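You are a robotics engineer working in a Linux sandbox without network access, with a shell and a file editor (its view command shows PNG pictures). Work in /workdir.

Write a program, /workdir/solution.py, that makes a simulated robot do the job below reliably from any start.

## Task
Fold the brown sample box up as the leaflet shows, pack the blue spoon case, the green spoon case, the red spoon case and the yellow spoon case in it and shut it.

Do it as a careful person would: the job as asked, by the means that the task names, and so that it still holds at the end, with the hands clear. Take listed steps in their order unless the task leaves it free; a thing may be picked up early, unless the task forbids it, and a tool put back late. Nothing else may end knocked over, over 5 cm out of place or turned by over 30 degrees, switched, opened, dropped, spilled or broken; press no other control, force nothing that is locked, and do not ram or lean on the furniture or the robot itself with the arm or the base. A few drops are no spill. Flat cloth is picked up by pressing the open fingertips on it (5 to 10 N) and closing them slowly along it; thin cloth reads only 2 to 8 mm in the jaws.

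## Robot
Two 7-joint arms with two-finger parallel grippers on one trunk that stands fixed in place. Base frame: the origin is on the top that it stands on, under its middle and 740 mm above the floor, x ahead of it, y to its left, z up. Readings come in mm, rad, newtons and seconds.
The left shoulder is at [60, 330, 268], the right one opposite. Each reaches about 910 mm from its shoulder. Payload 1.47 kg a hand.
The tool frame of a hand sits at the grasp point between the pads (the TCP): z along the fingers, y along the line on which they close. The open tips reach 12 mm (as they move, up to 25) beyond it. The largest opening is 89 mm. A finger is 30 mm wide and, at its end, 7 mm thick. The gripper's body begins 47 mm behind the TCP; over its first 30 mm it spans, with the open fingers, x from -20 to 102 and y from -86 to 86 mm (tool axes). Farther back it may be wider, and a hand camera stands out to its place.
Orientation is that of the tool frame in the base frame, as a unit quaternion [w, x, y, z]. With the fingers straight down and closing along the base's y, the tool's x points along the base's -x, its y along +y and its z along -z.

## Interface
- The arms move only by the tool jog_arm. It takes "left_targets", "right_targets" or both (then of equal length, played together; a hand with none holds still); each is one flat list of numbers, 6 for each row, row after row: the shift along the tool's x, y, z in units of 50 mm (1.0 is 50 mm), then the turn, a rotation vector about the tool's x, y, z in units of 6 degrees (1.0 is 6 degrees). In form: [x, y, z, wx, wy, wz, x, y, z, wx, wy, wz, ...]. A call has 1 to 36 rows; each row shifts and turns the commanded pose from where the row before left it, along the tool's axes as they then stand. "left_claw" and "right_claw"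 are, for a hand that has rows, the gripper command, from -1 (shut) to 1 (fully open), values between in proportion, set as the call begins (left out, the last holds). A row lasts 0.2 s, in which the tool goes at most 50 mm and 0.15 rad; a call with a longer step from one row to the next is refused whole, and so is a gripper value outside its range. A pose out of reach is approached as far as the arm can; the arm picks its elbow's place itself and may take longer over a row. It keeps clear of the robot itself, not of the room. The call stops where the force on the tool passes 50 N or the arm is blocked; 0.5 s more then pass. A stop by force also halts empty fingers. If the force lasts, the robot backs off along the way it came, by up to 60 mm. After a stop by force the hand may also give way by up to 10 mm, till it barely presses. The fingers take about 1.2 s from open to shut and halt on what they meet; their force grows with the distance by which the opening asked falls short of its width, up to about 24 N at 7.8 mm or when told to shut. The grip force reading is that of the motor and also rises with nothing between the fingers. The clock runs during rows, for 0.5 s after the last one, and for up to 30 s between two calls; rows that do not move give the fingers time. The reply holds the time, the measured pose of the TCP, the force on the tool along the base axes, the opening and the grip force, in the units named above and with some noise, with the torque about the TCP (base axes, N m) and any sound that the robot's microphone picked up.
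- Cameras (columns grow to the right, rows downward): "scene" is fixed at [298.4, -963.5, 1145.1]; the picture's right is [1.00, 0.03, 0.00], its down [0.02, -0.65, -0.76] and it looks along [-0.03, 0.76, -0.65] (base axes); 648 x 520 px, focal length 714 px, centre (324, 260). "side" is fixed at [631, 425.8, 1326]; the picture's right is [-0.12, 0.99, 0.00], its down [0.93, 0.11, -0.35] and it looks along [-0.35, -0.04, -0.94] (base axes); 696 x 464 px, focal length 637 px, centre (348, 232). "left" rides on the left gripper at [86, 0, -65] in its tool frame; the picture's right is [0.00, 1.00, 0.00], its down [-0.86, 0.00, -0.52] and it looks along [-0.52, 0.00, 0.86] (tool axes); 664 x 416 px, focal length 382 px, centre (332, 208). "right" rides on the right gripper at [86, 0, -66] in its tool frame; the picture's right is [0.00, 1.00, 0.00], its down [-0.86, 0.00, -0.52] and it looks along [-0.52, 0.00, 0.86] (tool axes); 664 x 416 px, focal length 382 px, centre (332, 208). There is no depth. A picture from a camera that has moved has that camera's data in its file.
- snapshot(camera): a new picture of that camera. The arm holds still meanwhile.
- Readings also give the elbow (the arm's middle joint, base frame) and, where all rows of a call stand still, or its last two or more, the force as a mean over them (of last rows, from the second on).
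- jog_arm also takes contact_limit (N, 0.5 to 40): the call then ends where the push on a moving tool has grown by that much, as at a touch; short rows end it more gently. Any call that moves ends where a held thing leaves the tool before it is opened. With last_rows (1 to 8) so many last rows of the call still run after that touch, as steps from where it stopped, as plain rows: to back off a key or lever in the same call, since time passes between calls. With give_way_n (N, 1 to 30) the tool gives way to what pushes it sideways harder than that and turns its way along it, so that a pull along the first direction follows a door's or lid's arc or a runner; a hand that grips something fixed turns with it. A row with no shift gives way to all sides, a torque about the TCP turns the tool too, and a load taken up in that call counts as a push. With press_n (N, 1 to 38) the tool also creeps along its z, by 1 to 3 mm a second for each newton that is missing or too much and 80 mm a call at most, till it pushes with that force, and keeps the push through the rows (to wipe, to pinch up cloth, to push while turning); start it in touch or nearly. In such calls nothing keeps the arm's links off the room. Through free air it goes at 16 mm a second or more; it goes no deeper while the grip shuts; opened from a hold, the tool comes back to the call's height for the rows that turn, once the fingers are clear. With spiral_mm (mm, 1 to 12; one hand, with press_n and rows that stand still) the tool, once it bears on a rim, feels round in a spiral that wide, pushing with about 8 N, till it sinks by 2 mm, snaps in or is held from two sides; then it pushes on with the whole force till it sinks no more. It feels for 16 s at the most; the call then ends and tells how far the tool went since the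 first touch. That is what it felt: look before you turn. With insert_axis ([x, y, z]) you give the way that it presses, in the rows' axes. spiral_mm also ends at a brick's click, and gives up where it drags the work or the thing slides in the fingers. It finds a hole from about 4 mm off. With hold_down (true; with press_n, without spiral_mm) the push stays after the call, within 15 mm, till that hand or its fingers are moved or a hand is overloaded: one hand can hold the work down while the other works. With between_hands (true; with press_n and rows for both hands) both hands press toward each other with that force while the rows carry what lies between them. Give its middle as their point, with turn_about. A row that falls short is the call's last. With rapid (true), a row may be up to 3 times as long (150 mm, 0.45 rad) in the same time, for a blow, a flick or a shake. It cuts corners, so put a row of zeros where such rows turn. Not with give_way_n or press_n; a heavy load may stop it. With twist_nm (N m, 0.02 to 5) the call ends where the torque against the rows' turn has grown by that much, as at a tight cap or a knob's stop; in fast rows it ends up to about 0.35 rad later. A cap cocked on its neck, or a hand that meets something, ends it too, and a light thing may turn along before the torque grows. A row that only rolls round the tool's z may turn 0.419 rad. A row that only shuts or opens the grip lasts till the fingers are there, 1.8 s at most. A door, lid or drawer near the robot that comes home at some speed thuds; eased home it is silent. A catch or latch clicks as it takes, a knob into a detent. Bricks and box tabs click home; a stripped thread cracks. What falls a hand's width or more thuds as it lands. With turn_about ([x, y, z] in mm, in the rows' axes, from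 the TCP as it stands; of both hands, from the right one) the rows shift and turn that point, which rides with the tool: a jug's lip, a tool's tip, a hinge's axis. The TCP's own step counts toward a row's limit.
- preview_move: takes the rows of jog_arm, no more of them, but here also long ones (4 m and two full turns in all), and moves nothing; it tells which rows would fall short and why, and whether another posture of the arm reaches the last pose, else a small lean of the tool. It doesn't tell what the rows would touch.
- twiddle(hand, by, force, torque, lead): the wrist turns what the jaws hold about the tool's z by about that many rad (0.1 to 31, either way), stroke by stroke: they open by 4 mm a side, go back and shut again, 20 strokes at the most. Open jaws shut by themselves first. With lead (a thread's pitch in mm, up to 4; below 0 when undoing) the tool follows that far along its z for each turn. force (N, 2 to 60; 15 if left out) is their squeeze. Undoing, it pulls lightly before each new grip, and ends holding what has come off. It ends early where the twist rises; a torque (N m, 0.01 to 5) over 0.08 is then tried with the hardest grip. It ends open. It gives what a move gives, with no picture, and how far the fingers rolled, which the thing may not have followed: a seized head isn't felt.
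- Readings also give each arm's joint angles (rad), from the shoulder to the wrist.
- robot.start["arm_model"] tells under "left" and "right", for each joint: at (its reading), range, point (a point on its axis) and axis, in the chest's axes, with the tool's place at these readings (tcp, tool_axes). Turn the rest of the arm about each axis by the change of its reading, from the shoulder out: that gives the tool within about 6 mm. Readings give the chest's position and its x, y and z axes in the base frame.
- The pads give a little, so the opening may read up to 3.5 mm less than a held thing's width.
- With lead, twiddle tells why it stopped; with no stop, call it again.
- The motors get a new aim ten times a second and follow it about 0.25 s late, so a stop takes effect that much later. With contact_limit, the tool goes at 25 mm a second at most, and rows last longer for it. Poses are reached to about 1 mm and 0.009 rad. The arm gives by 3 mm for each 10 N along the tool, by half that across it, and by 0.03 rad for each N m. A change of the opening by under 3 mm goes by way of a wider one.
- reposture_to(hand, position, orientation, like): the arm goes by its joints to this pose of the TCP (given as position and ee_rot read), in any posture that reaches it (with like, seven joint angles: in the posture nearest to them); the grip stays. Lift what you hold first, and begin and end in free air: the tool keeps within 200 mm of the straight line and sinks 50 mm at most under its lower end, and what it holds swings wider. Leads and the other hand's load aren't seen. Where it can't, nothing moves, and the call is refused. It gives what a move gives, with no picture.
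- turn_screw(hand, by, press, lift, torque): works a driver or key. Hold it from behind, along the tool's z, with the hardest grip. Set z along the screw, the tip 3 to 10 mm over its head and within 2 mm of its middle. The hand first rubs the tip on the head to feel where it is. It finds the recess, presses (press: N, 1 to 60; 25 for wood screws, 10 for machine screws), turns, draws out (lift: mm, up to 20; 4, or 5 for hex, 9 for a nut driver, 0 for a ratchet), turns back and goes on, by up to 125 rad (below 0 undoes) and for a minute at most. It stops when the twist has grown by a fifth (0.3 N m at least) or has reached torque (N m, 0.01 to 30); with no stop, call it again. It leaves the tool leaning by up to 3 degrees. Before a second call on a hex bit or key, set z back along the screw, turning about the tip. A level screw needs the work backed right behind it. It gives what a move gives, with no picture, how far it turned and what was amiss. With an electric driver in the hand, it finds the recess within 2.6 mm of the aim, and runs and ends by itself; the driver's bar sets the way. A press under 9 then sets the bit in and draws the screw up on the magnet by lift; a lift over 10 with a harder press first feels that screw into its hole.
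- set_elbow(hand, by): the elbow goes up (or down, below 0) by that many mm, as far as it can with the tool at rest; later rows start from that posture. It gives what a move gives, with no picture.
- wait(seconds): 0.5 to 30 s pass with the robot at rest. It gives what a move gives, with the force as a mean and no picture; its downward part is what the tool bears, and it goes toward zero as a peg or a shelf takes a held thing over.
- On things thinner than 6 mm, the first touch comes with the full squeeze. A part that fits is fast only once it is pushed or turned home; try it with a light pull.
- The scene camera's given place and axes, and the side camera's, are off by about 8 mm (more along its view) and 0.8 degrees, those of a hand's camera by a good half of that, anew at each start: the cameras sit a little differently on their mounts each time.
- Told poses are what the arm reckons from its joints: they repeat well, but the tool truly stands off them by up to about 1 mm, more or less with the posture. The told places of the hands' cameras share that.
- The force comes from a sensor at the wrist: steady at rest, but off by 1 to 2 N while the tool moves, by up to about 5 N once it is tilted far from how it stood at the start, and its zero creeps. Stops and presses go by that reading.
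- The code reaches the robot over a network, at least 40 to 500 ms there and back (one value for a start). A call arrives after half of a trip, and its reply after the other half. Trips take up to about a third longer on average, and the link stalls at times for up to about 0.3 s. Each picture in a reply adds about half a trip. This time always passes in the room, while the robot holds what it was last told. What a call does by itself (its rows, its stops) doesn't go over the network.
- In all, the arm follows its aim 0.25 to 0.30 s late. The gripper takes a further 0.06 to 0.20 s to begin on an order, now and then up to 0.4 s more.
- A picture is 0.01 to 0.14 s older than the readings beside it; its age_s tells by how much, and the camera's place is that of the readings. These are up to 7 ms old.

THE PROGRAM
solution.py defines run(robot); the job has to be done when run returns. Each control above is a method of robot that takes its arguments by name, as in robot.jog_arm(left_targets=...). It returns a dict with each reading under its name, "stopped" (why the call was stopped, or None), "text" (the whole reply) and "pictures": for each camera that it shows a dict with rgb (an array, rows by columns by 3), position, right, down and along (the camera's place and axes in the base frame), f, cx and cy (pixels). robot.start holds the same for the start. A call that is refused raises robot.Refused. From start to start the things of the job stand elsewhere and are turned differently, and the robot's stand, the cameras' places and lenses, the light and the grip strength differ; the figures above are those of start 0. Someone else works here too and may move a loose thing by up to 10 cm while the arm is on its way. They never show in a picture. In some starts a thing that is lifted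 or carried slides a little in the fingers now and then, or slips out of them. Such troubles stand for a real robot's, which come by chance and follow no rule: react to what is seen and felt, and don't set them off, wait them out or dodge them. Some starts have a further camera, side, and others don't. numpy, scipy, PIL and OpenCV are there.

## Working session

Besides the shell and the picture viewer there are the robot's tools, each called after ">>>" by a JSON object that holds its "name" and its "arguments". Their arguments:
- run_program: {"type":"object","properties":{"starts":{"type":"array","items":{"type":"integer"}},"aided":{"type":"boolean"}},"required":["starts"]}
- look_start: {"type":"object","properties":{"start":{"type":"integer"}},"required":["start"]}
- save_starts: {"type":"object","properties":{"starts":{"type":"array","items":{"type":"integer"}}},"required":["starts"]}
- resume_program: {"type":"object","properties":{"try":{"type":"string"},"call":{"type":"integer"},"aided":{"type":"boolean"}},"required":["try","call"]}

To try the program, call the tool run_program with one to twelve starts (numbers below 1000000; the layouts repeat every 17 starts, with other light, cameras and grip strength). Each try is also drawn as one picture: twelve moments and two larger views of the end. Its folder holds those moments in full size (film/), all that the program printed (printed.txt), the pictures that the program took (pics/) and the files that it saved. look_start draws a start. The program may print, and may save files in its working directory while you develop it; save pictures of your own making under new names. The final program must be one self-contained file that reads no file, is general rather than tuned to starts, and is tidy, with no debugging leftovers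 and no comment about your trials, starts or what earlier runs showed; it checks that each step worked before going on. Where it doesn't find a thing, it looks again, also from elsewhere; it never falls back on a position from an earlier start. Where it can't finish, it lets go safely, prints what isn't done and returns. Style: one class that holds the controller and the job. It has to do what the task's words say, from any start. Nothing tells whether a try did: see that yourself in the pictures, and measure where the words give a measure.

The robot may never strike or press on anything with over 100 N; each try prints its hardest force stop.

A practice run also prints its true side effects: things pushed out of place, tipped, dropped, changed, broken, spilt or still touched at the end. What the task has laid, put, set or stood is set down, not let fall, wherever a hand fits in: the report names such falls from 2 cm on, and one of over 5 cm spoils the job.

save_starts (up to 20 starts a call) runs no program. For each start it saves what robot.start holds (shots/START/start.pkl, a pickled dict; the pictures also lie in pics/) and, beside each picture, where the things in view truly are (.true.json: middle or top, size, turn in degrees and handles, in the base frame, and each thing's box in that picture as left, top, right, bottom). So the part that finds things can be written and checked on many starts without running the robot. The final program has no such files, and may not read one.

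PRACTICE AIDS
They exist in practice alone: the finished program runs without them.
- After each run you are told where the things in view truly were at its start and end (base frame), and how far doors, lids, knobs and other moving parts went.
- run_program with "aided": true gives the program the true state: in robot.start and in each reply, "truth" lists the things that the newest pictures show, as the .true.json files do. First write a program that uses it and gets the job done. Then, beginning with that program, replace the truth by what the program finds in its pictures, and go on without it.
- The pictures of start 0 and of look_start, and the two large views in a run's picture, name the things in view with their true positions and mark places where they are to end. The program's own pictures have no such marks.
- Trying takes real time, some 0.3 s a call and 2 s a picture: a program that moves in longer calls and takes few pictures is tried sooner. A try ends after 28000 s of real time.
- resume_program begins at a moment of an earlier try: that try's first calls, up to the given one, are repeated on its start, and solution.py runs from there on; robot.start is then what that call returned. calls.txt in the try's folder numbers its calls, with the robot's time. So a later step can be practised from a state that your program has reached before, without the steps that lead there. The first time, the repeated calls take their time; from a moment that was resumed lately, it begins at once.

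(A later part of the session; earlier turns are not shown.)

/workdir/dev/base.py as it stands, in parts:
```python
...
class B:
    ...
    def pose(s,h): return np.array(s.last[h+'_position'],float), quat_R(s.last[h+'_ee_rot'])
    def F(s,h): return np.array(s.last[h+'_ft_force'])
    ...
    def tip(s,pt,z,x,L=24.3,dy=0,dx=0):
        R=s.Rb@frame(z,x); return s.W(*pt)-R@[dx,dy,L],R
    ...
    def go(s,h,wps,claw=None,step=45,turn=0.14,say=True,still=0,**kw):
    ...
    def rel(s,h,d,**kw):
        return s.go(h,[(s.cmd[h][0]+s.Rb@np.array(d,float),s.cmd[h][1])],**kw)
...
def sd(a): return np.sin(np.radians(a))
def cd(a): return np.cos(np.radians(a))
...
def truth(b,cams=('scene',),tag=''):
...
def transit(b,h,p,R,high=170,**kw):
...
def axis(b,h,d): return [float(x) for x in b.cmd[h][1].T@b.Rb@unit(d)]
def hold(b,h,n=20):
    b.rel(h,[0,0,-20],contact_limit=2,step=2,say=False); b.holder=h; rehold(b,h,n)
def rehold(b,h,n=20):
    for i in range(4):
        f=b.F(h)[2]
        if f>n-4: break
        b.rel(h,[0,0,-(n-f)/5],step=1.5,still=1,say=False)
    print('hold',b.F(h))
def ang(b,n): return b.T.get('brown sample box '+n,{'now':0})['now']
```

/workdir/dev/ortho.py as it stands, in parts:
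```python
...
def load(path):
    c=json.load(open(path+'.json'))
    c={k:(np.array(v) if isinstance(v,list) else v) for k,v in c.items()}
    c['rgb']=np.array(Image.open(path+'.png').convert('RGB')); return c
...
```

```bash
cd /workdir; head -16 runs/019_start10/printed.txt | cut -c1-200; cat > dev/e10.py <<'EOF'
def push_path(a0,a1,r=36,n=8):
    # tip centre (distance outward from crease, height) that holds the panel at angle a
    out=[]
    for a in np.linspace(a0,a1,n):
        c=np.array([r*cd(a)+1.5*sd(a),1.5+r*sd(a)-1.5*cd(a)])
        out.append((c[0]+6.5,c[1]))
    return out
def run(robot):
    b=B(robot); truth(b,('right','scene'))
    h='right'; D=[0,0,-1];X=[-1,0,0]
    b.rel('left',[0,0,3],say=False); b.rel('left',[-20,20,0],say=False); hold(b,'left',22)
    Z=[0,sd(35),-cd(35)]
    b.go(h,[b.tip((10,-160,25),Z,X),b.tip((10,-155,4.3),Z,X)],say=False)
    b.go(h,[b.tip((10,-125,4.3),Z,X)],step=4); truth(b,('right',),'wedge')
    b.go(h,[b.tip((10,-108,6),Z,X)],step=4); truth(b,('right',),'wedge')
    a0=70
    for a in (90,110,130,150,170):
        b.go(h,[b.tip((10,-91.5-d,z),D,X) for d,z in push_path(a0,a)],step=5,still=2); truth(b,('right',),'held')
        b.go(h,[b.tip((10,-91.5-d,z),D,X) for d,z in push_path(a,30)],step=12,say=False); truth(b,('right',),'free')
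        a0=30
        if a in (90,):
            b.go(h,[b.tip((10,-91.5-d,z),D,X) for d,z in push_path(a0,a)],step=5,still=2); truth(b,('right',),'held')
            robot.wait(seconds=15)
            b.go(h,[b.tip((10,-91.5-d,z),D,X) for d,z in push_path(a,30)],step=12,say=False); truth(b,('right',),'free after 15 s')
    robot.wait(seconds=20); truth(b,('right',),'20s')
EOF
cat dev/base.py dev/e10.py > solution.py
```

```text
  T  [240.0, 2.0, 2.0] 112.0 tilt 0 
l [-9.3 45.1 27.1] err [ 0.7 -1.2 13.6] F [0.4 1.  1.7] gap 0.0 H0 stopped in row
hold [-6.8  9.4 31.5]
r [ 136.6 -105.    24.3] err [ 0.1 -0.   7. ] F [-0.1 -0.4  0.4] gap 0.0 H5 stopped in row
r [ 128.6 -105.3   24.4] err [17.  -0.3  0.1] F [ 0.4 -0.9  0.4] gap 0.0 H2 stopped in row
hold [-3.3  4.6 16.6]
r [ 128.5 -105.2   24.8] err [ 1.3 -0.   0.4] F [ 2.2 -1.5  0. ] gap 0.0 H17 
r [ 128.2 -105.3   24.8] err [ 1.9 -0.1  0.4] F [ 3.5 -1.   0.4] gap 0.0 H17 
r [ 128.2 -105.4   24.8] err [ 2.5 -0.2  0.4] F [ 3.5 -1.1  0.3] gap 0.0 H17 
r [ 127.2 -105.7   31. ] err [ 2.3 -0.5  0.3] F [ 4.3 -2.8  0. ] gap 0.0 H16 
r [ 125.3 -105.4   39.7] err [ 2.3 -0.2  0.8] F [ 3.6 -1.9  0.4] gap 0.0 H16 
r [ 121.8 -105.1   49.8] err [2.7 0.1 1. ] F [ 3.2 -1.3  0.9] gap 0.0 H16 
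r [ 114.2 -104.8   61.4] err [1.9 0.4 1.7] F [ 3.6 -0.6  2.1] gap 0.0 H16 
  T held [240.0, 1.0, 2.0] 111.0 tilt 0 LFE=38 LS=1
  T  [240.0, 1.0, 2.0] 111.0 tilt 0 LFE=14 LS=1
r [ 137.3 -104.6   24.4] err [0.8 0.4 7.1] F [ 0.2 -0.1  0.6] gap 0.0 H4 stopped in row
```

>>> {"name": "resume_program", "arguments": {"try": "019_start10", "call": 70, "aided": true}}

```text
start 10: the program ran to its end; ended at 208 s after 39 calls; force stops 3, the hardest at 58 N; side effects: sample box left side is still touched; picture: runs/020_start10/film.png
truly, at the start (base frame, mm): brown sample box middle [240.0, 2.0, 2.0], turned 112.0 degrees; blue spoon case middle [291.0, 291.0, 14.0], turned 94.0 degrees; brown sample box inside top [239.0, 2.0, 3.0], turned 112.0 degrees; green spoon case middle [289.0, 389.0, 14.0], turned 89.0 degrees; red spoon case middle [217.0, 289.0, 14.0], turned 87.0 degrees; yellow spoon case middle [215.0, 387.0, 14.0], turned 93.0 degrees; blue t-shirt middle [19.0, 601.0, 22.0], its own corners (two of the hem, then the upper outer ends) [[-140.0, 710.0, 40.0], [130.0, 701.0, 34.0], [176.0, 578.0, 20.0], [-119.0, 555.0, 36.0]], the middle of its top edge [54.0, 476.0, 44.0], 23% lying open; laundry basket middle [15.0, 600.0, 25.0], turned 90.0 degrees; brown sample box inner wall middle [374.0, 55.0, 2.0], turned to -0.0 degrees (shut 90.0, open 0.0); brown sample box wall top middle [349.0, 46.0, 2.0], turned to -0.0 degrees (shut 90.0, open 0.0); brown sample box left front ear middle [369.0, -70.0, 2.0], turned to -0.0 degrees (shut 90.0, open 0.0); brown sample box front wall middle [324.0, 36.0, 2.0], turned to -0.0 degrees (shut 90.0, open 0.0); brown sample box left side middle [283.0, -105.0, 2.0], turned to 0.0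 degrees (shut 90.0, open 0.0); brown sample box right front ear middle [284.0, 143.0, 2.0], turned to -0.0 degrees (shut 90.0, open 0.0); steel tray middle [253.0, 339.0, 6.0], turned 91.0 degrees; brown sample box right side middle [198.0, 109.0, 2.0], turned to 0.0 degrees (shut 90.0, open 0.0)
truly, at the end (base frame, mm): brown sample box middle [191.0, 106.0, 2.0], turned 112.0 degrees; blue spoon case middle [291.0, 338.0, 14.0], turned 99.0 degrees; brown sample box inside top [190.0, 105.0, 3.0], turned 112.0 degrees; green spoon case middle [279.0, 436.0, 14.0], turned 95.0 degrees; red spoon case middle [217.0, 330.0, 14.0], turned 93.0 degrees; yellow spoon case middle [206.0, 427.0, 14.0], turned 99.0 degrees; brown sample box left side middle [219.0, 38.0, 17.0], turned to 140.3 degrees (shut 90.0, open 0.0); brown sample box left front ear middle [306.0, 70.0, 21.0], turned to -10.5 degrees (shut 90.0, open 0.0); brown sample box left back ear middle [138.0, 1.0, 20.0], turned to -8.8 degrees (shut 90.0, open 0.0); brown sample box back wall middle [108.0, 71.0, 2.0], turned to 0.0 degrees (shut 90.0, open 0.0); brown sample box front wall middle [275.0, 140.0, 2.0], turned to 0.0 degrees (shut 90.0, open 0.0); brown sample box wall top middle [300.0, 150.0, 2.0], turned to 0.0 degrees (shut 90.0, open 0.0); brown sample box inner wall middle [324.0, 160.0, 2.0], turned to 0.9 degrees (shut 90.0, open 0.0); brown sample box right side middle [148.0, 212.0, 2.0], turned to 0.4 degrees (shut 90.0, open 0.0); brown sample box lid middle [29.0, 39.0, 2.0], turned to -0.0 degrees (shut 90.0, open 0.0); brown sample box right back ear middle [65.0, 178.0, 2.0], turned to 1.1 degrees (shut 90.0, open 0.0)
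truly, parts that move: brown sample box inner wall turns from 90 (shut) to 0 (open) degrees: -0 at the start, -0 to 3.3 on the way, 0.9 at the end; brown sample box wall top turns from 90 (shut) to 0 (open) degrees: -0 at the start, -0 to 5.6 on the way, 0 at the end; brown sample box left front ear turns from 90 (shut) to 0 (open) degrees: -0 at the start, -10.5 to 59.1 on the way, -10.5 at the end; brown sample box front wall turns from 90 (shut) to 0 (open) degrees: -0 at the start, -9 to 5.1 on the way, 0 at the end; brown sample box left side turns from 90 (shut) to 0 (open) degrees: 0 at the start, 0 to 140.3 on the way, 140.3 at the end; brown sample box right front ear turns from 90 (shut) to 0 (open) degrees: -0 at the start, -0 to -0 on the way, -0 at the end; brown sample box right side turns from 90 (shut) to 0 (open) degrees: 0 at the start, -0.2 to 0.6 on the way, 0.4 at the end; brown sample box left back ear turns from 90 (shut) to 0 (open) degrees: 0 at the start, -8.8 to 0.1 on the way, -8.8 at the end
  T  [241.0, 3.0, 2.0] 113.0 tilt 0 LS=10 LFE=28
l [-30.4  63.1  27.1] err [-0.1 -0.6 17.6] F [0.2 0.9 1.8] gap 0.0 H0 stopped in row
hold [-0.2  4.4 22.2]
r [  12.9 -150.6   25.2] err [  2.9 -11.7   1. ] F [  1.1 -23.4   4.3] gap 0.0 H32 
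  T wedge [241.0, 5.0, 1.0] 114.0 tilt 0 LS=11 LFE=28
r [  13.5 -145.    26.7] err [  3.5 -23.1   0.8] F [-0.2 -0.1 -1.2] gap 0.0 H10 stopped in row
  T wedge [239.0, 11.0, 2.0] 115.0 tilt 0 LS=15 RS=1 LFE=28
r [  12.4 -101.2   65.1] err [ 2.4 -1.7  3.3] F [-0.7 -3.2  5.2] gap 0.0 H13 
  T held [239.0, 13.0, 2.0] 116.0 tilt 0 LS=87 RS=1 LFE=28
  T free [240.0, 13.0, 2.0] 116.0 tilt 0 LS=38 RS=1 LFE=28
r [  11.8 -100.8   66.5] err [ 1.8 -1.3  4.7] F [-2.4 -3.6  9.5] gap 0.0 H12 
  T held [240.0, 13.0, 2.0] 116.0 tilt 0 LS=88 RS=1 LFE=28
  T free after 15 s [240.0, 13.0, 2.0] 116.0 tilt 0 LS=38 RS=1 LFE=28
r [ 11.1 -91.5  65.5] err [ 1.1 -4.4  5.4] F [-4.4 -8.5 11.6] gap 0.0 H15 
  T held [240.0, 13.0, 3.0] 116.0 tilt 1 LS=100 RS=1 RBE=1 LFE=27 BW=1 FW=-4 WT=2
  T free [240.0, 13.0, 2.0] 117.0 tilt 0 LS=38 RS=1 RBE=1 LFE=27
r [ 10.7 -83.9  65.6] err [ 0.7 -7.9 11.3] F [-15.2 -16.6  32.4] gap 0.0 H22 
  T held [240.0, 14.0, 4.0] 117.0 tilt 2 LS=110 RS=1 RBE=2 LFE=27 BW=2 LBE=-1 FW=-9 WT=6
  T free [240.0, 14.0, 2.0] 117.0 tilt 0 LS=39 RS=1 RBE=1 LFE=25 LBE=-1
r [ 10.7 -79.6  64.6] err [  0.7 -12.1  19.5] F [-0.1 -1.7  2.5] gap 0.0 H2 stopped in row
  T held [232.0, 29.0, 2.0] 118.0 tilt 0 LS=97 RS=1 LFE=14 RBE=1 LBE=-1
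  T free [203.0, 88.0, 2.0] 118.0 tilt 0 LS=48 LBE=-1 LFE=21 RBE=1
r [ 11.7 -77.7  58.5] err [  1.7 -14.9  25. ] F [-2.2 -4.   2.7] gap 0.0 H0 stopped in row
  T held [196.0, 101.0, 4.0] 116.0 tilt 2 LS=111 BW=2 LFE=21 LBE=-1 FW=-7 WT=2 RBE=2 IW=3
  T free [192.0, 106.0, 2.0] 112.0 tilt 0 LS=139 LFE=-3 LBE=-4 IW=1 RBE=1
  T 20s [191.0, 106.0, 2.0] 112.0 tilt 0 LS=140 LFE=-10 LBE=-9 IW=1 RBE=1
```

```bash
cd /workdir; grep -n snapshot runs/019_start10/calls.txt | head -8; cat > dev/e10.py <<'EOF'
def push_path(a0,a1,r=36,n=8):
    out=[]
    for a in np.linspace(a0,a1,n):
        c=np.array([r*cd(a)+1.5*sd(a),1.5+r*sd(a)-1.5*cd(a)])
        if a<90: c=np.array([max(60*cd(a),c[0])+1.5,min(25,c[1])])
        out.append((c[0]+6.5,c[1]))
    return out
def run(robot):
    b=B(robot); truth(b,('right','scene'))
    h='right'; D=[0,0,-1];X=[0,-1,0]
    b.rel('left',[0,0,3],say=False); b.rel('left',[-20,20,0],say=False); hold(b,'left',22)
    P=lambda a0,a:[b.tip((63.5+d,-113,z),D,X) for d,z in push_path(a0,a)]
    b.go(h,[b.tip((140,-113,40),D,X),b.tip((140,-113,12),D,X)],say=False)
    for a in (75,90,110,130,150,165,178):
        b.go(h,P(27,a),step=6,still=2); truth(b,('right',),'held')
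        b.go(h,P(a,27),step=12,say=False); truth(b,('right',),'free')
    robot.wait(seconds=30); truth(b,('right',),'30s')
    robot.wait(seconds=30); truth(b,('right',),'60s')
    # reverse
    b.go(h,[b.tip((140,-113,80),D,X),b.tip((20,-113,80),D,X),b.tip((20,-113,40),D,X)],say=False)
    for u,z in ((65,40),(80,35),(90,20)):
        b.go(h,[b.tip((u,-113,z),D,X)],step=8,still=1); truth(b,('right',),'held')
        b.go(h,[b.tip((20,-113,40),D,X)],say=False); truth(b,('right',),'free')
EOF
cat dev/base.py dev/e10.py > solution.py
```

```text
1:1 0.1 s snapshot
20:20 50.4 s snapshot
23:23 52.5 s snapshot
35:35 68.6 s snapshot
38:38 70.7 s snapshot
42:42 79.5 s snapshot
44:44 81.4 s snapshot
46:46 83.4 s snapshot
```

>>> {"name": "resume_program", "arguments": {"try": "019_start10", "call": 38, "aided": true}}

```text
start 10: the program ran to its end; ended at 214 s after 52 calls; force stops 0; side effects: sample box is still touched; picture: runs/021_start10/film.png
truly, at the start (base frame, mm): brown sample box middle [240.0, 2.0, 2.0], turned 112.0 degrees; blue spoon case middle [291.0, 291.0, 14.0], turned 94.0 degrees; brown sample box inside top [239.0, 2.0, 3.0], turned 112.0 degrees; green spoon case middle [289.0, 389.0, 14.0], turned 89.0 degrees; red spoon case middle [217.0, 289.0, 14.0], turned 87.0 degrees; yellow spoon case middle [215.0, 387.0, 14.0], turned 93.0 degrees; blue t-shirt middle [19.0, 601.0, 22.0], its own corners (two of the hem, then the upper outer ends) [[-140.0, 710.0, 40.0], [130.0, 701.0, 34.0], [176.0, 578.0, 20.0], [-119.0, 555.0, 36.0]], the middle of its top edge [54.0, 476.0, 44.0], 23% lying open; laundry basket middle [15.0, 600.0, 25.0], turned 90.0 degrees; brown sample box inner wall middle [374.0, 55.0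, 2.0], turned to -0.0 degrees (shut 90.0, open 0.0); brown sample box wall top middle [349.0, 46.0, 2.0], turned to -0.0 degrees (shut 90.0, open 0.0); brown sample box left front ear middle [369.0, -70.0, 2.0], turned to -0.0 degrees (shut 90.0, open 0.0); brown sample box front wall middle [324.0, 36.0, 2.0], turned to -0.0 degrees (shut 90.0, open 0.0); brown sample box left side middle [283.0, -105.0, 2.0], turned to 0.0 degrees (shut 90.0, open 0.0); brown sample box right front ear middle [284.0, 143.0, 2.0], turned to -0.0 degrees (shut 90.0, open 0.0); steel tray middle [253.0, 339.0, 6.0], turned 91.0 degrees; brown sample box right side middle [198.0, 109.0, 2.0], turned to 0.0 degrees (shut 90.0, open 0.0)
truly, at the end (base frame, mm): brown sample box middle [227.0, 5.0, 2.0], turned 111.0 degrees; blue spoon case middle [291.0, 291.0, 14.0], turned 94.0 degrees; brown sample box inside top [225.0, 5.0, 3.0], turned 111.0 degrees; green spoon case middle [289.0, 389.0, 14.0], turned 89.0 degrees; red spoon case middle [217.0, 289.0, 14.0], turned 87.0 degrees; yellow spoon case middle [215.0, 387.0, 14.0], turned 93.0 degrees; brown sample box left side middle [269.0, -102.0, 2.0], turned to 0.0 degrees (shut 90.0, open 0.0); brown sample box right side middle [185.0, 113.0, 2.0], turned to 0.2 degrees (shut 90.0, open 0.0); brown sample box left front ear middle [342.0, -73.0, 26.0], turned to 58.5 degrees (shut 90.0, open 0.0); brown sample box back wall middle [143.0, -27.0, 2.0], turned to 0.1 degrees (shut 90.0, open 0.0); brown sample box right back ear middle [101.0, 80.0, 2.0], turned to 0.1 degrees (shut 90.0, open 0.0); brown sample box front wall middle [311.0, 38.0, 2.0], turned to 0.0 degrees (shut 90.0, open 0.0); brown sample box left back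 ear middle [185.0, -134.0, 2.0], turned to 0.2 degrees (shut 90.0, open 0.0); brown sample box right front ear middle [271.0, 146.0, 2.0], turned to 0.0 degrees (shut 90.0, open 0.0); brown sample box wall top middle [336.0, 48.0, 2.0], turned to -0.0 degrees (shut 90.0, open 0.0); brown sample box lid middle [63.0, -58.0, 2.0], turned to -0.1 degrees (shut 90.0, open 0.0)
truly, parts that move: brown sample box inner wall turns from 90 (shut) to 0 (open) degrees: -0 at the start, -0 to -0 on the way, -0 at the end; brown sample box wall top turns from 90 (shut) to 0 (open) degrees: -0 at the start, -0 to -0 on the way, -0 at the end; brown sample box left front ear turns from 90 (shut) to 0 (open) degrees: -0 at the start, -0 to 172 on the way, 58.5 at the end; brown sample box front wall turns from 90 (shut) to 0 (open) degrees: -0 at the start, -0 to 5.1 on the way, 0 at the end; brown sample box left side turns from 90 (shut) to 0 (open) degrees: 0 at the start, 0 to 0.8 on the way, 0 at the end; brown sample box right front ear turns from 90 (shut) to 0 (open) degrees: -0 at the start, -0 to 0.1 on the way, 0 at the end; brown sample box right side turns from 90 (shut) to 0 (open) degrees: 0 at the start, 0 to 0.2 on the way, 0.2 at the end; brown sample box left back ear turns from 90 (shut) to 0 (open) degrees: 0 at the start, 0 to 0.2 on the way, 0.2 at the end
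  T  [239.0, 0.0, 2.0] 111.0 tilt 0 LFE=27
l [-28.3  65.7  26.7] err [ 1.2  0.4 17.7] F [0.2 0.2 4.1] gap 0.0 H0 stopped in row
hold [-1.4  6.5 21.3]
r [  87.7 -112.9   49.6] err [0.6 0.1 0.3] F [ 0.7 -0.3  0.5] gap 0.0 H20 
  T held [227.0, 6.0, 2.0] 111.0 tilt 0 LFE=72
  T free [227.0, 6.0, 2.0] 111.0 tilt 0 LFE=37
r [  71.7 -112.8   61.9] err [0.2 0.2 0.1] F [ 0.6 -0.1  0.4] gap 0.0 H19 
  T held [227.0, 6.0, 2.0] 111.0 tilt 0 LFE=98
  T free [227.0, 6.0, 2.0] 111.0 tilt 0 LFE=50
r [  59.2 -112.8   60.5] err [0.1 0.2 0.4] F [1.  0.1 0.5] gap 0.0 H19 
  T held [227.0, 6.0, 2.0] 111.0 tilt 0 LFE=114
  T free [227.0, 6.0, 2.0] 111.0 tilt 0 LFE=59
r [  47.3 -112.8   54.6] err [-0.7  0.2  0.3] F [0.4 0.1 0.5] gap 0.0 H18 
  T held [227.0, 6.0, 2.0] 111.0 tilt 0 LFE=130
  T free [227.0, 6.0, 2.0] 111.0 tilt 0 LFE=68
r [  39.6 -112.8   45.1] err [0.  0.2 0. ] F [ 0.4 -0.1  0.5] gap 0.0 H18 
  T held [227.0, 6.0, 2.0] 111.0 tilt 0 LFE=148
  T free [227.0, 6.0, 2.0] 111.0 tilt 0 LFE=78
r [  35.  -112.4   36.8] err [-0.6  0.6  0.2] F [0.4 0.  0.7] gap 0.0 H17 
  T held [227.0, 6.0, 2.0] 111.0 tilt 0 LFE=164
  T free [227.0, 6.0, 2.0] 111.0 tilt 0 LFE=89
r [  35.2 -112.6   31.1] err [1.1 0.4 2.5] F [-0.5 -0.9  7.6] gap 0.0 H17 
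  T held [227.0, 6.0, 2.0] 111.0 tilt 0 LFE=172
  T free [227.0, 6.0, 2.0] 111.0 tilt 0 LFE=97
  T 30s [227.0, 6.0, 2.0] 111.0 tilt 0 LFE=97
  T 60s [227.0, 5.0, 2.0] 111.0 tilt 0 LFE=97
r [  65.  -112.2   63.8] err [ 0.   0.8 -0.5] F [ 0.1 -0.1  0.3] gap 0.0 H13 
  T held [227.0, 5.0, 2.0] 111.0 tilt 0 LFE=71
  T free [227.0, 5.0, 2.0] 111.0 tilt 0 LFE=77
r [  80.4 -112.7   59.2] err [ 0.4  0.3 -0.1] F [ 0.1 -0.4  0.4] gap 0.0 H14 
  T held [227.0, 5.0, 2.0] 111.0 tilt 0 LFE=52
  T free [227.0, 5.0, 2.0] 111.0 tilt 0 LFE=77
r [  90.3 -113.4   44. ] err [ 0.3 -0.4 -0.3] F [ 0.4 -0.1  0.6] gap 0.0 H13 
  T held [227.0, 5.0, 2.0] 111.0 tilt 0 LFE=28
  T free [227.0, 5.0, 2.0] 111.0 tilt 0 LFE=58
```

```bash
cd /workdir; cat dev/ortho.py; ls shots/0 shots/0/pics; python - <<'EOF'
import json,glob
for s in range(17):
    T={}
    for f in glob.glob(f'shots/{s}/pics/*.true.json'):
        for t in json.load(open(f))['things']: T[t['name']]=t
    o=[]
    for n,t in T.items():
        if n.startswith('brown sample box ') or 'case' in n: continue
        o.append(f"{n[:14]} {[int(x) for x in t['centre'][:2]]} {t.get('yaw')}"+(f" {[int(x) for x in t['size']]}" if 'size' in t and 'box' not in n and 'tray' not in n else ''))
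    print(s,' | '.join(sorted(o)))
EOF
```

```text
import numpy as np, cv2, json, pickle
from PIL import Image
def load(path):
    c=json.load(open(path+'.json'))
    c={k:(np.array(v) if isinstance(v,list) else v) for k,v in c.items()}
    c['rgb']=np.array(Image.open(path+'.png').convert('RGB')); return c
def proj(c,P):
    d=np.asarray(P,float)-c['position']; z=d@c['along']
    return np.stack([c['cx']+c['f']*(d@c['right'])/z, c['cy']+c['f']*(d@c['down'])/z],-1), z
def ortho(c,x0,x1,y0,y1,res,z=0):
    # rows: x decreasing; cols: y decreasing
    X,Y=np.meshgrid(np.arange(x1,x0,-res),np.arange(y1,y0,-res),indexing='ij')
    uv,d=proj(c,np.stack([X,Y,X*0+z],-1)); uv[d<=0]=-10
    return cv2.remap(c['rgb'],(uv[...,0]-.5).astype('f'),(uv[...,1]-.5).astype('f'),cv2.INTER_CUBIC)
if __name__=='__main__':
    T=[]
    for s in range(17):
        a=load(f'shots/{s}/pics/000_scene'); 
        o=ortho(a,-400,800,-900,900,4)
        for x in range(-400,801,200): cv2.line(o,(0,(800-x)//4),(450,(800-x)//4),(255,255,0) if x==0 else (120,120,120),1)
        for y in range(-800,801,200): cv2.line(o,((900-y)//4,0),((900-y)//4,300),(255,255,0) if y==0 else (120,120,120),1)
        for y in (330,-330): cv2.circle(o,((900-y)//4,(800-60)//4),16,(255,0,0),1)
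        cv2.putText(o,str(s),(5,25),0,0.9,(255,0,0),2)
        T.append(o)
    T+= [T[0]*0]*3
    Image.fromarray(np.vstack([np.hstack(T[i:i+4]) for i in range(0,20,4)])).save('v/m1.png')
shots/0:
pics
start.pkl

shots/0/pics:
000_left.json
000_left.png
000_left.true.json
000_right.json
000_right.png
000_right.true.json
000_scene.json
000_scene.png
000_scene.true.json
000_side.json
000_side.png
000_side.true.json
0 blue t-shirt [19, 701] None | brown sample b [269, 130] 102.0 | laundry basket [15, 700] 90.0 [265, 330, 50]
1 blue t-shirt [19, 751] None | brown sample b [200, 258] 99.0 | laundry basket [15, 750] 90.0 [265, 330, 50] | steel tray [292, 566] 85.0
2 box leaflet [589, -83] -46.0 | brown sample b [252, -396] -25.0 | steel tray [490, -537] -117.0
3 brown sample b [166, -41] 117.0 | steel tray [219, 277] 86.0
4 blue t-shirt [-31, 651] None | brown sample b [153, 76] 109.0 | laundry basket [-35, 650] 90.0 [265, 330, 50] | steel tray [217, 373] 86.0
5 brown sample b [216, -38] 118.0 | steel tray [223, 280] 95.0
6 brown sample b [214, -27] 83.0 | steel tray [251, 280] -162.0
7 brown sample b [180, 9] 97.0 | steel tray [238, 271] 87.0
8 blue t-shirt [281, -750] None | box leaflet [492, -116] -74.0 | brown sample b [64, -163] -86.0 | laundry basket [285, -750] -90.0 [265, 330, 50] | steel tray [155, -503] -3.0
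9 blue t-shirt [281, -751] None | box leaflet [502, -120] -89.0 | brown sample b [32, -169] -89.0 | laundry basket [285, -750] -90.0 [265, 330, 50] | steel tray [212, -478] 174.0
10 blue t-shirt [19, 601] None | brown sample b [240, 2] 112.0 | laundry basket [15, 600] 90.0 [265, 330, 50] | steel tray [253, 339] 91.0
11 blue t-shirt [19, 601] None | brown sample b [247, 84] 94.0 | laundry basket [15, 600] 90.0 [265, 330, 50]
12 blue t-shirt [331, -400] None | box leaflet [559, 183] -82.0 | brown sample b [161, 144] -99.0 | steel tray [243, -127] -99.0
13 blue t-shirt [-31, 651] None | brown sample b [200, 125] 108.0 | laundry basket [-35, 650] 90.0 [265, 330, 50] | steel tray [255, 441] -90.0
14 blue t-shirt [19, 851] None | brown sample b [269, 265] 113.0 | laundry basket [15, 850] 90.0 [265, 330, 50] | steel tray [115, 568] 88.0
15 blue t-shirt [331, -400] None | box leaflet [548, 224] -88.0 | brown sample b [169, 147] -96.0 | laundry basket [335, -400] -90.0 [265, 330, 50]
16 brown sample b [265, 105] 112.0 | steel tray [293, 439] -85.0
```

```bash
cd /workdir; python dev/ortho.py; python -c "
from PIL import Image; print(Image.open('v/m1.png').size)"
```

```text
(1800, 1500)
```

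View /workdir/v/m1.png

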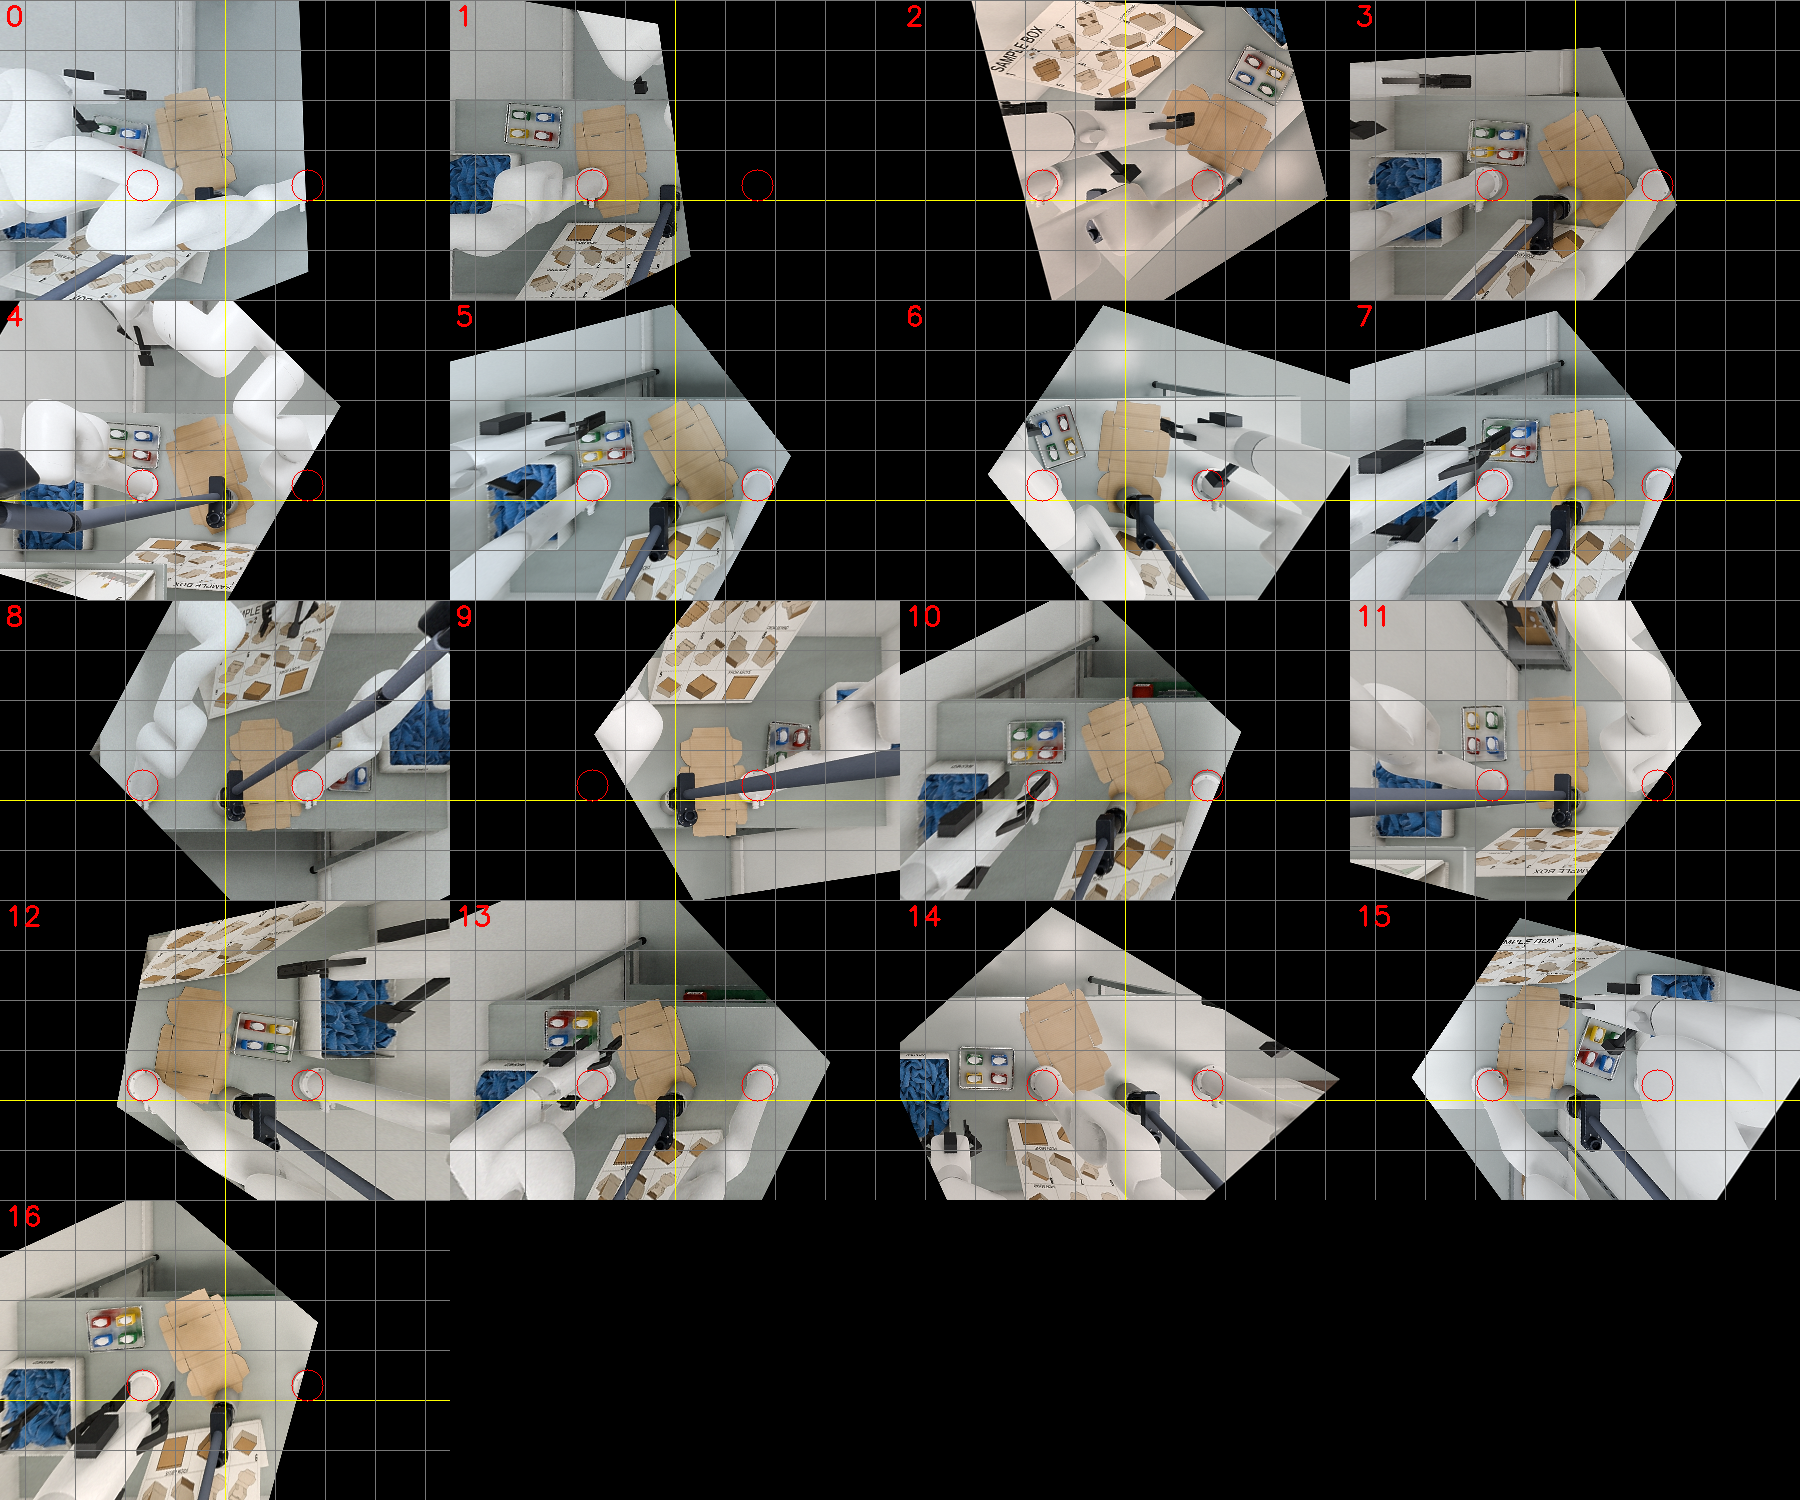

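```bash
cd /workdir; cat > dev/ops.py <<'EOF'
D=[0,0,-1]
class Hinge:
    def __init__(s,b,c,out,L,x): s.b=b; s.c=np.array([c[0],c[1],0.]); s.o=np.array([out[0],out[1],0.]); s.L=L; s.x=x
    def at(s,d,z,zdir=D): return s.b.tip(s.c+s.o*d+[0,0,z],zdir,s.x)
def lift(b,h,H,N,deg,steps=(7,9,12,12)):
    n=-H.o; L=H.L; o='left' if h=='right' else 'right'
    b.go(h,[H.at(L+14,30),H.at(L+14,3)],say=False)
    b.rel(h,[0,0,-8],contact_limit=2,step=1.5,say=False)
    b.rel(h,n*20,contact_limit=2.5,step=1.5)
    rehold(b,o,26)
    def push(): return -b.F(h)@b.Rb@n
    for i in range(3):
        if push()>N-1.5: break
        b.rel(h,n*(N-push())/3,still=1,say=False)
    a=0; log=[push()]
    for da in steps:
        p,R=b.cmd[h]; p=p+b.Rb@n*np.clip((N*(1-a/60)-push())/4,-1,1)
        wps=[(p+b.Rb@(n*L*(cd(a)-cd(t))+[0,0,L*(sd(t)-sd(a))]),R) for t in np.linspace(a,a+da,5)[1:]]
        b.go(h,wps,say=False); a+=da; log+=[push(),b.F(h)[2]]
        if push()<1 or a>=deg: break
    print('lift',np.array(log))
    truth(b,(h,),'held')
    b.go(h,[(b.cmd[h][0]+b.Rb@H.o*20,None),H.at(L+14,30)],say=False); truth(b,(h,))
def over(b,h,H,a0,a1=171,r=33):
    L=H.L; m=L*sd(a0)
    P=[H.at(L+14,1),H.at(L*cd(a0)+6.5-2,1)]
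    P+=[H.at(L*cd(a)+6.5-2,1+L*sd(a)-m) for a in np.linspace(a0,50,8)[1:]]
    P+=[H.at(L*cd(a)+8,min(r,1+L*sd(50)-m)) for a in (60,70,80)]
    P+=[H.at(r*cd(a)+1.5*sd(a)+6.5*(1 if a<150 else (180-a)/30),1.5+r*sd(a)-1.5*cd(a)) for a in np.linspace(90,a1,10)]
    b.go(h,P,step=6,still=1); truth(b,(h,),'held')
    b.rel(h,[0,0,65],step=15,say=False); truth(b,(h,),'free')
def ear(b,h,su,sv,x,a1=160,r=36):
    P=[]
    for a in np.linspace(-8,a1,16):
        c=np.array([r*cd(a),r*sd(a)]); nrm=np.array([sd(a),-cd(a)])
        c=c+nrm*(1.5+15*abs(nrm[0])+12*abs(nrm[1]))
        P.append((su*(63.5+c[0]),sv*(91.5-c[1])))
    b.go(h,[b.tip((*P[0],70),D,x),b.tip((*P[0],16),D,x)],say=False)
    b.go(h,[b.tip((*p,16),D,x) for p in P],still=1); truth(b,(h,),'held')
    b.go(h,[b.tip((*p,16),D,x) for p in P[-2:-10:-2]]+[b.tip((*P[-8],70),D,x)],say=False); truth(b,(h,),'free')
def unhold(b):
    h=b.holder; b.rel(h,[0,0,8],say=False); b.holder=None; b.cmd[h]=b.pose(h); b.rel(h,[0,0,70],say=False)
EOF
cat > dev/e11.py <<'EOF'
def run(robot):
    b=B(robot); truth(b)
    X=[1,0,0]
    H=Hinge(b,(20,-91.5),(0,-1),47,X)
    transit(b,'right',*H.at(61,50),claw=-1,say=False,high=150)
    transit(b,'left',*b.tip((20,65,10),[0,-sd(15),-cd(15)],[-1,0,0]),claw=-1,say=False)
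    hold(b,'left',24)
    for N in (11,14,8):
        lift(b,'right',H,N,40)
        if ang(b,'left side')>7: break
    else: return
    over(b,'right',H,ang(b,'left side'))
    unhold(b)
    H=Hinge(b,(35,91.5),(0,1),47,X)
    transit(b,'left',*H.at(61,70),say=False,high=100)
    b.go('right',[b.tip((35,-50,70),[0,sd(15),-cd(15)],X),b.tip((35,-50,10),[0,sd(15),-cd(15)],X)],say=False)
    hold(b,'right',24)
    for N in (11,14,8):
        lift(b,'left',H,N,40)
        if ang(b,'right side')>7: break
    else: return
    over(b,'left',H,ang(b,'right side'))
    truth(b,('scene','left','right'))
    ear(b,'left',1,1,X)
    truth(b,('scene','left','right'))
EOF
cat dev/base.py dev/ops.py dev/e11.py > solution.py
```

```text
(no output)
```

>>> {"name": "run_program", "arguments": {"starts": [10], "aided": true}}

```text
start 10: the program ran to its end; ended at 128 s after 78 calls; force stops 2, the hardest at 58 N; side effects: sample box is still touched; picture: runs/022_start10/film.png
truly, at the start (base frame, mm): brown sample box middle [240.0, 2.0, 2.0], turned 112.0 degrees; blue spoon case middle [291.0, 291.0, 14.0], turned 94.0 degrees; brown sample box inside top [239.0, 2.0, 3.0], turned 112.0 degrees; green spoon case middle [289.0, 389.0, 14.0], turned 89.0 degrees; red spoon case middle [217.0, 289.0, 14.0], turned 87.0 degrees; yellow spoon case middle [215.0, 387.0, 14.0], turned 93.0 degrees; blue t-shirt middle [19.0, 601.0, 22.0], its own corners (two of the hem, then the upper outer ends) [[-140.0, 710.0, 40.0], [130.0, 701.0, 34.0], [176.0, 578.0, 20.0], [-119.0, 555.0, 36.0]], the middle of its top edge [54.0, 476.0, 44.0], 23% lying open; laundry basket middle [15.0, 600.0, 25.0], turned 90.0 degrees; brown sample box inner wall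 middle [374.0, 55.0, 2.0], turned to -0.0 degrees (shut 90.0, open 0.0); brown sample box wall top middle [349.0, 46.0, 2.0], turned to -0.0 degrees (shut 90.0, open 0.0); brown sample box left front ear middle [369.0, -70.0, 2.0], turned to -0.0 degrees (shut 90.0, open 0.0); brown sample box front wall middle [324.0, 36.0, 2.0], turned to -0.0 degrees (shut 90.0, open 0.0); brown sample box left side middle [283.0, -105.0, 2.0], turned to 0.0 degrees (shut 90.0, open 0.0); brown sample box right front ear middle [284.0, 143.0, 2.0], turned to -0.0 degrees (shut 90.0, open 0.0); steel tray middle [253.0, 339.0, 6.0], turned 91.0 degrees; brown sample box right side middle [198.0, 109.0, 2.0], turned to 0.0 degrees (shut 90.0, open 0.0)
truly, at the end (base frame, mm): brown sample box middle [245.0, 1.0, 2.0], turned 112.0 degrees; blue spoon case middle [291.0, 291.0, 14.0], turned 94.0 degrees; brown sample box inside top [243.0, 0.0, 3.0], turned 112.0 degrees; green spoon case middle [289.0, 389.0, 14.0], turned 89.0 degrees; red spoon case middle [217.0, 289.0, 14.0], turned 87.0 degrees; yellow spoon case middle [215.0, 387.0, 14.0], turned 93.0 degrees; brown sample box left side middle [281.0, -87.0, 25.0], turned to 82.0 degrees (shut 90.0, open 0.0); brown sample box right side middle [201.0, 108.0, 2.0], turned to -0.0 degrees (shut 90.0, open 0.0); brown sample box left front ear middle [368.0, -69.0, 22.0], turned to -35.2 degrees (shut 90.0, open 0.0); brown sample box front wall middle [328.0, 35.0, 2.0], turned to 0.1 degrees (shut 90.0, open 0.0); brown sample box right front ear middle [287.0, 142.0, 2.0], turned to 0.1 degrees (shut 90.0, open 0.0); brown sample box wall top middle [353.0, 45.0, 2.0], turned to -0.0 degrees (shut 90.0, open 0.0);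 brown sample box inner wall middle [378.0, 55.0, 2.0], turned to -0.0 degrees (shut 90.0, open 0.0); brown sample box left back ear middle [208.0, -133.0, 23.0], turned to -34.6 degrees (shut 90.0, open 0.0); brown sample box back wall middle [161.0, -33.0, 2.0], turned to 0.0 degrees (shut 90.0, open 0.0); brown sample box right back ear middle [118.0, 73.0, 2.0], turned to 0.1 degrees (shut 90.0, open 0.0)
truly, parts that move: brown sample box inner wall turns from 90 (shut) to 0 (open) degrees: -0 at the start, -0 to -0 on the way, -0 at the end; brown sample box wall top turns from 90 (shut) to 0 (open) degrees: -0 at the start, -0 to -0 on the way, -0 at the end; brown sample box left front ear turns from 90 (shut) to 0 (open) degrees: -0 at the start, -71.6 to -0 on the way, -35.2 at the end; brown sample box front wall turns from 90 (shut) to 0 (open) degrees: -0 at the start, -0 to 0.1 on the way, 0.1 at the end; brown sample box left side turns from 90 (shut) to 0 (open) degrees: 0 at the start, 0 to 159.5 on the way, 82 at the end; brown sample box right front ear turns from 90 (shut) to 0 (open) degrees: -0 at the start, -0 to 0.1 on the way, 0.1 at the end; brown sample box right side turns from 90 (shut) to 0 (open) degrees: 0 at the start, 0 to 12.5 on the way, -0 at the end; brown sample box left back ear turns from 90 (shut) to 0 (open) degrees: 0 at the start, -71.5 to 0 on the way, -34.6 at the end
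  T  [240.0, 2.0, 2.0] 112.0 tilt 0 
l [20.7 69.7 27.5] err [ 0.7 -1.6 14. ] F [ 0.  -0.2  0.7] gap 0.0 H0 stopped in row
l [21.  69.4 26.8] err [ 0.3 -0.3  4. ] F [-1.   1.4  3.1] gap 0.0 H0 stopped in row
hold [-6.5 10.9 28.9]
r [  20.2 -152.1   24.3] err [0.2 0.4 5. ] F [ 0.2 -0.2  0.6] gap 0.0 H12 stopped in row
r [  20.2 -147.4   24.2] err [  0.1 -15.3  -0.1] F [ 0.2 -0.7  0.3] gap 0.0 H7 stopped in row
l [21.4 67.4 26.4] err [ 0.4 -2.   7.5] F [-2.   1.4  5.3] gap 0.0 H1 stopped in row
hold [-5.1  9.  24.3]
lift [10.3 10.5 -0.2 10.8 -0.8  8.8  0.8 -0.   0.1]
  T held [242.0, -1.0, 2.0] 112.0 tilt 0 LS=11
  T  [242.0, -1.0, 2.0] 112.0 tilt 0 LS=11
r [ 19.8 -66.9  37.9] err [-0.2 -5.8  5.5] F [ -3.3 -15.2  15.4] gap 0.0 H23 
  T held [242.0, 0.0, 2.0] 112.0 tilt 0 LS=160 LFE=-72 LBE=-72
  T free [242.0, 0.0, 2.0] 112.0 tilt 0 LS=82 LFE=-35 LBE=-35
r [ 35.  -56.4  27.4] err [ 0.  -0.1 13.9] F [-0.3  0.   0.9] gap 0.0 H0 stopped in row
hold [-6.8 -5.6 21.9]
l [ 34.7 152.2  24.3] err [-0.3 -0.3  5. ] F [0.7 0.1 1. ] gap 0.0 H4 stopped in row
l [ 35.2 150.9  24.4] err [ 0.5 18.7  0.1] F [ 0.4 -0.1  0.2] gap 0.0 H2 stopped in row
hold [-6.4 -5.6 22.3]
lift [ 6.5  5.9 -0.7  7.3 -1.4  0.1  0.4]
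  T held [243.0, 0.0, 2.0] 112.0 tilt 0 LS=82 LFE=-35 LBE=-35
  T  [243.0, 0.0, 2.0] 112.0 tilt 0 LS=82 LFE=-35 LBE=-35
l [ 34.7 152.6  26.7] err [-0.3  0.1  7.4] F [ 0.5 -0.  -0.1] gap 0.0 H4 stopped in row
l [ 35.2 142.9  27.1] err [ 0.5 10.3  0.4] F [ 0.6 -0.4  1.2] gap 0.0 H2 stopped in row
hold [-6.7 -5.4 22.1]
lift [2.4 0.1 0.1]
  T held [244.0, 0.0, 2.0] 112.0 tilt 0 LS=82 LFE=-35 LBE=-35
  T  [244.0, 0.0, 2.0] 112.0 tilt 0 LS=82 LFE=-35 LBE=-35
l [ 35.3 152.5  24.3] err [ 0.3 -0.   5. ] F [0.2 0.2 0.7] gap 0.0 H4 stopped in row
l [ 34.8 150.8  24.3] err [-0.5 18.3  0. ] F [ 0.3 -0.1  0.5] gap 0.0 H1 stopped in row
hold [-7.4 -5.9 24.9]
lift [ 3.8  4.2 -0.6 -0.3  0. ]
  T held [245.0, 1.0, 2.0] 112.0 tilt 0 LS=82 LFE=-35 LBE=-35
  T  [245.0, 1.0, 2.0] 112.0 tilt 0 LS=82 LFE=-35 LBE=-35
```

```bash
cd /workdir; python - <<'EOF'
s=open('dev/base.py').read()
i=s.index('def hold('); j=s.index('def ang(')
s=s[:i]+'''def hold(b,h,n=25):
    p,R=b.cmd[h]; low=p[2]+R[2,2]*24.3-6.5*abs(R[2,1])-15*abs(R[2,0])
    b.rel(h,[0,0,5-low],say=False); b.holder=h; b.rel(h,[0,0,-3],step=.6,say=False); rehold(b,h,n)
def rehold(b,h,n=25):
    for i in range(6):
        f=b.F(h)
        if f[2]>n-4 and np.hypot(*f[:2])<.2*n: break
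        d=np.r_[f[:2]/6,-np.clip((n-f[2])/5,-1,2.5)]
        b.go(h,[(b.cmd[h][0]+d,None)],step=.5,say=False)
    print('hold',i,b.Rb.T@b.F(h))
'''+s[j:]
open('dev/base.py','w').write(s)
s=open('dev/ops.py').read()
i=s.index('def lift('); j=s.index('def over(')
s=s[:i]+'''def lift(b,h,H,N,deg,steps=(8,10,12)):
    n=-H.o; L=H.L
    b.go(h,[H.at(L+12,30),H.at(L+12,3)],say=False)
    b.go(h,[H.at(L+12,-.6)],step=.8,say=False)
    for i in range(3):
        if b.F(h)[2]>1: break
        b.rel(h,[0,0,-.6],say=False)
    def push(): return -b.F(h)@b.Rb@n
    log=[b.F(h)[2]]
    b.rel(h,n*6.5,step=1,say=False)
    for i in range(7):
        log+=[push()]
        if push()>N-1.5: break
        b.rel(h,n*min(3,(N-push())/3),step=.5,say=False)
    print('pre',np.array(log),b.Rb.T@(b.pose(h)[0]-b.O),b.F(h)[2])
    a=0; log=[]
    for da in steps:
        p,R=b.cmd[h]; c=b.Rb@n*np.clip((N-push())/3,-1.5,1.5)
        wps=[(p+c*(t-a)/da+b.Rb@(n*L*(cd(a)-cd(t))+[0,0,L*(sd(t)-sd(a))]),R) for t in np.linspace(a,a+da,6)[1:]]
        b.go(h,wps,say=False); a+=da; log+=[push(),b.F(h)[2]]
        if push()<1 or a>=deg: break
    print('lift',np.array(log))
    truth(b,(h,),'held')
    b.go(h,[(b.cmd[h][0]+b.Rb@H.o*20,None),H.at(L+14,30)],say=False); truth(b,(h,))
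'''+s[j:]
s=s.replace("np.linspace(-8,a1,16)","np.linspace(-45,a1,18)")
open('dev/ops.py','w').write(s)
EOF
cat > dev/e11.py <<'EOF'
def run(robot):
    b=B(robot); truth(b)
    X=[1,0,0]
    H=Hinge(b,(20,-91.5),(0,-1),47,X)
    transit(b,'right',*H.at(61,50),claw=-1,say=False,high=150)
    transit(b,'left',*b.tip((20,65,10),[0,-sd(15),-cd(15)],[-1,0,0]),claw=-1,say=False)
    hold(b,'left',28)
    for N in (14,12,16):
        lift(b,'right',H,N,40)
        if ang(b,'left side')>7: break
    else: return
    over(b,'right',H,ang(b,'left side'))
    unhold(b)
    H=Hinge(b,(35,91.5),(0,1),47,X)
    transit(b,'left',*H.at(61,70),say=False,high=100)
    b.go('right',[b.tip((35,-50,70),[0,sd(15),-cd(15)],X),b.tip((35,-50,10),[0,sd(15),-cd(15)],X)],say=False)
    hold(b,'right',28)
    for N in (14,12,16):
        lift(b,'left',H,N,40)
        if ang(b,'right side')>7: break
    else: return
    over(b,'left',H,ang(b,'right side'))
    truth(b,('scene','left','right'))
    ear(b,'left',1,1,X)
    truth(b,('scene','left','right'))
EOF
cat dev/base.py dev/ops.py dev/e11.py > solution.py
```

```text
(no output)
```

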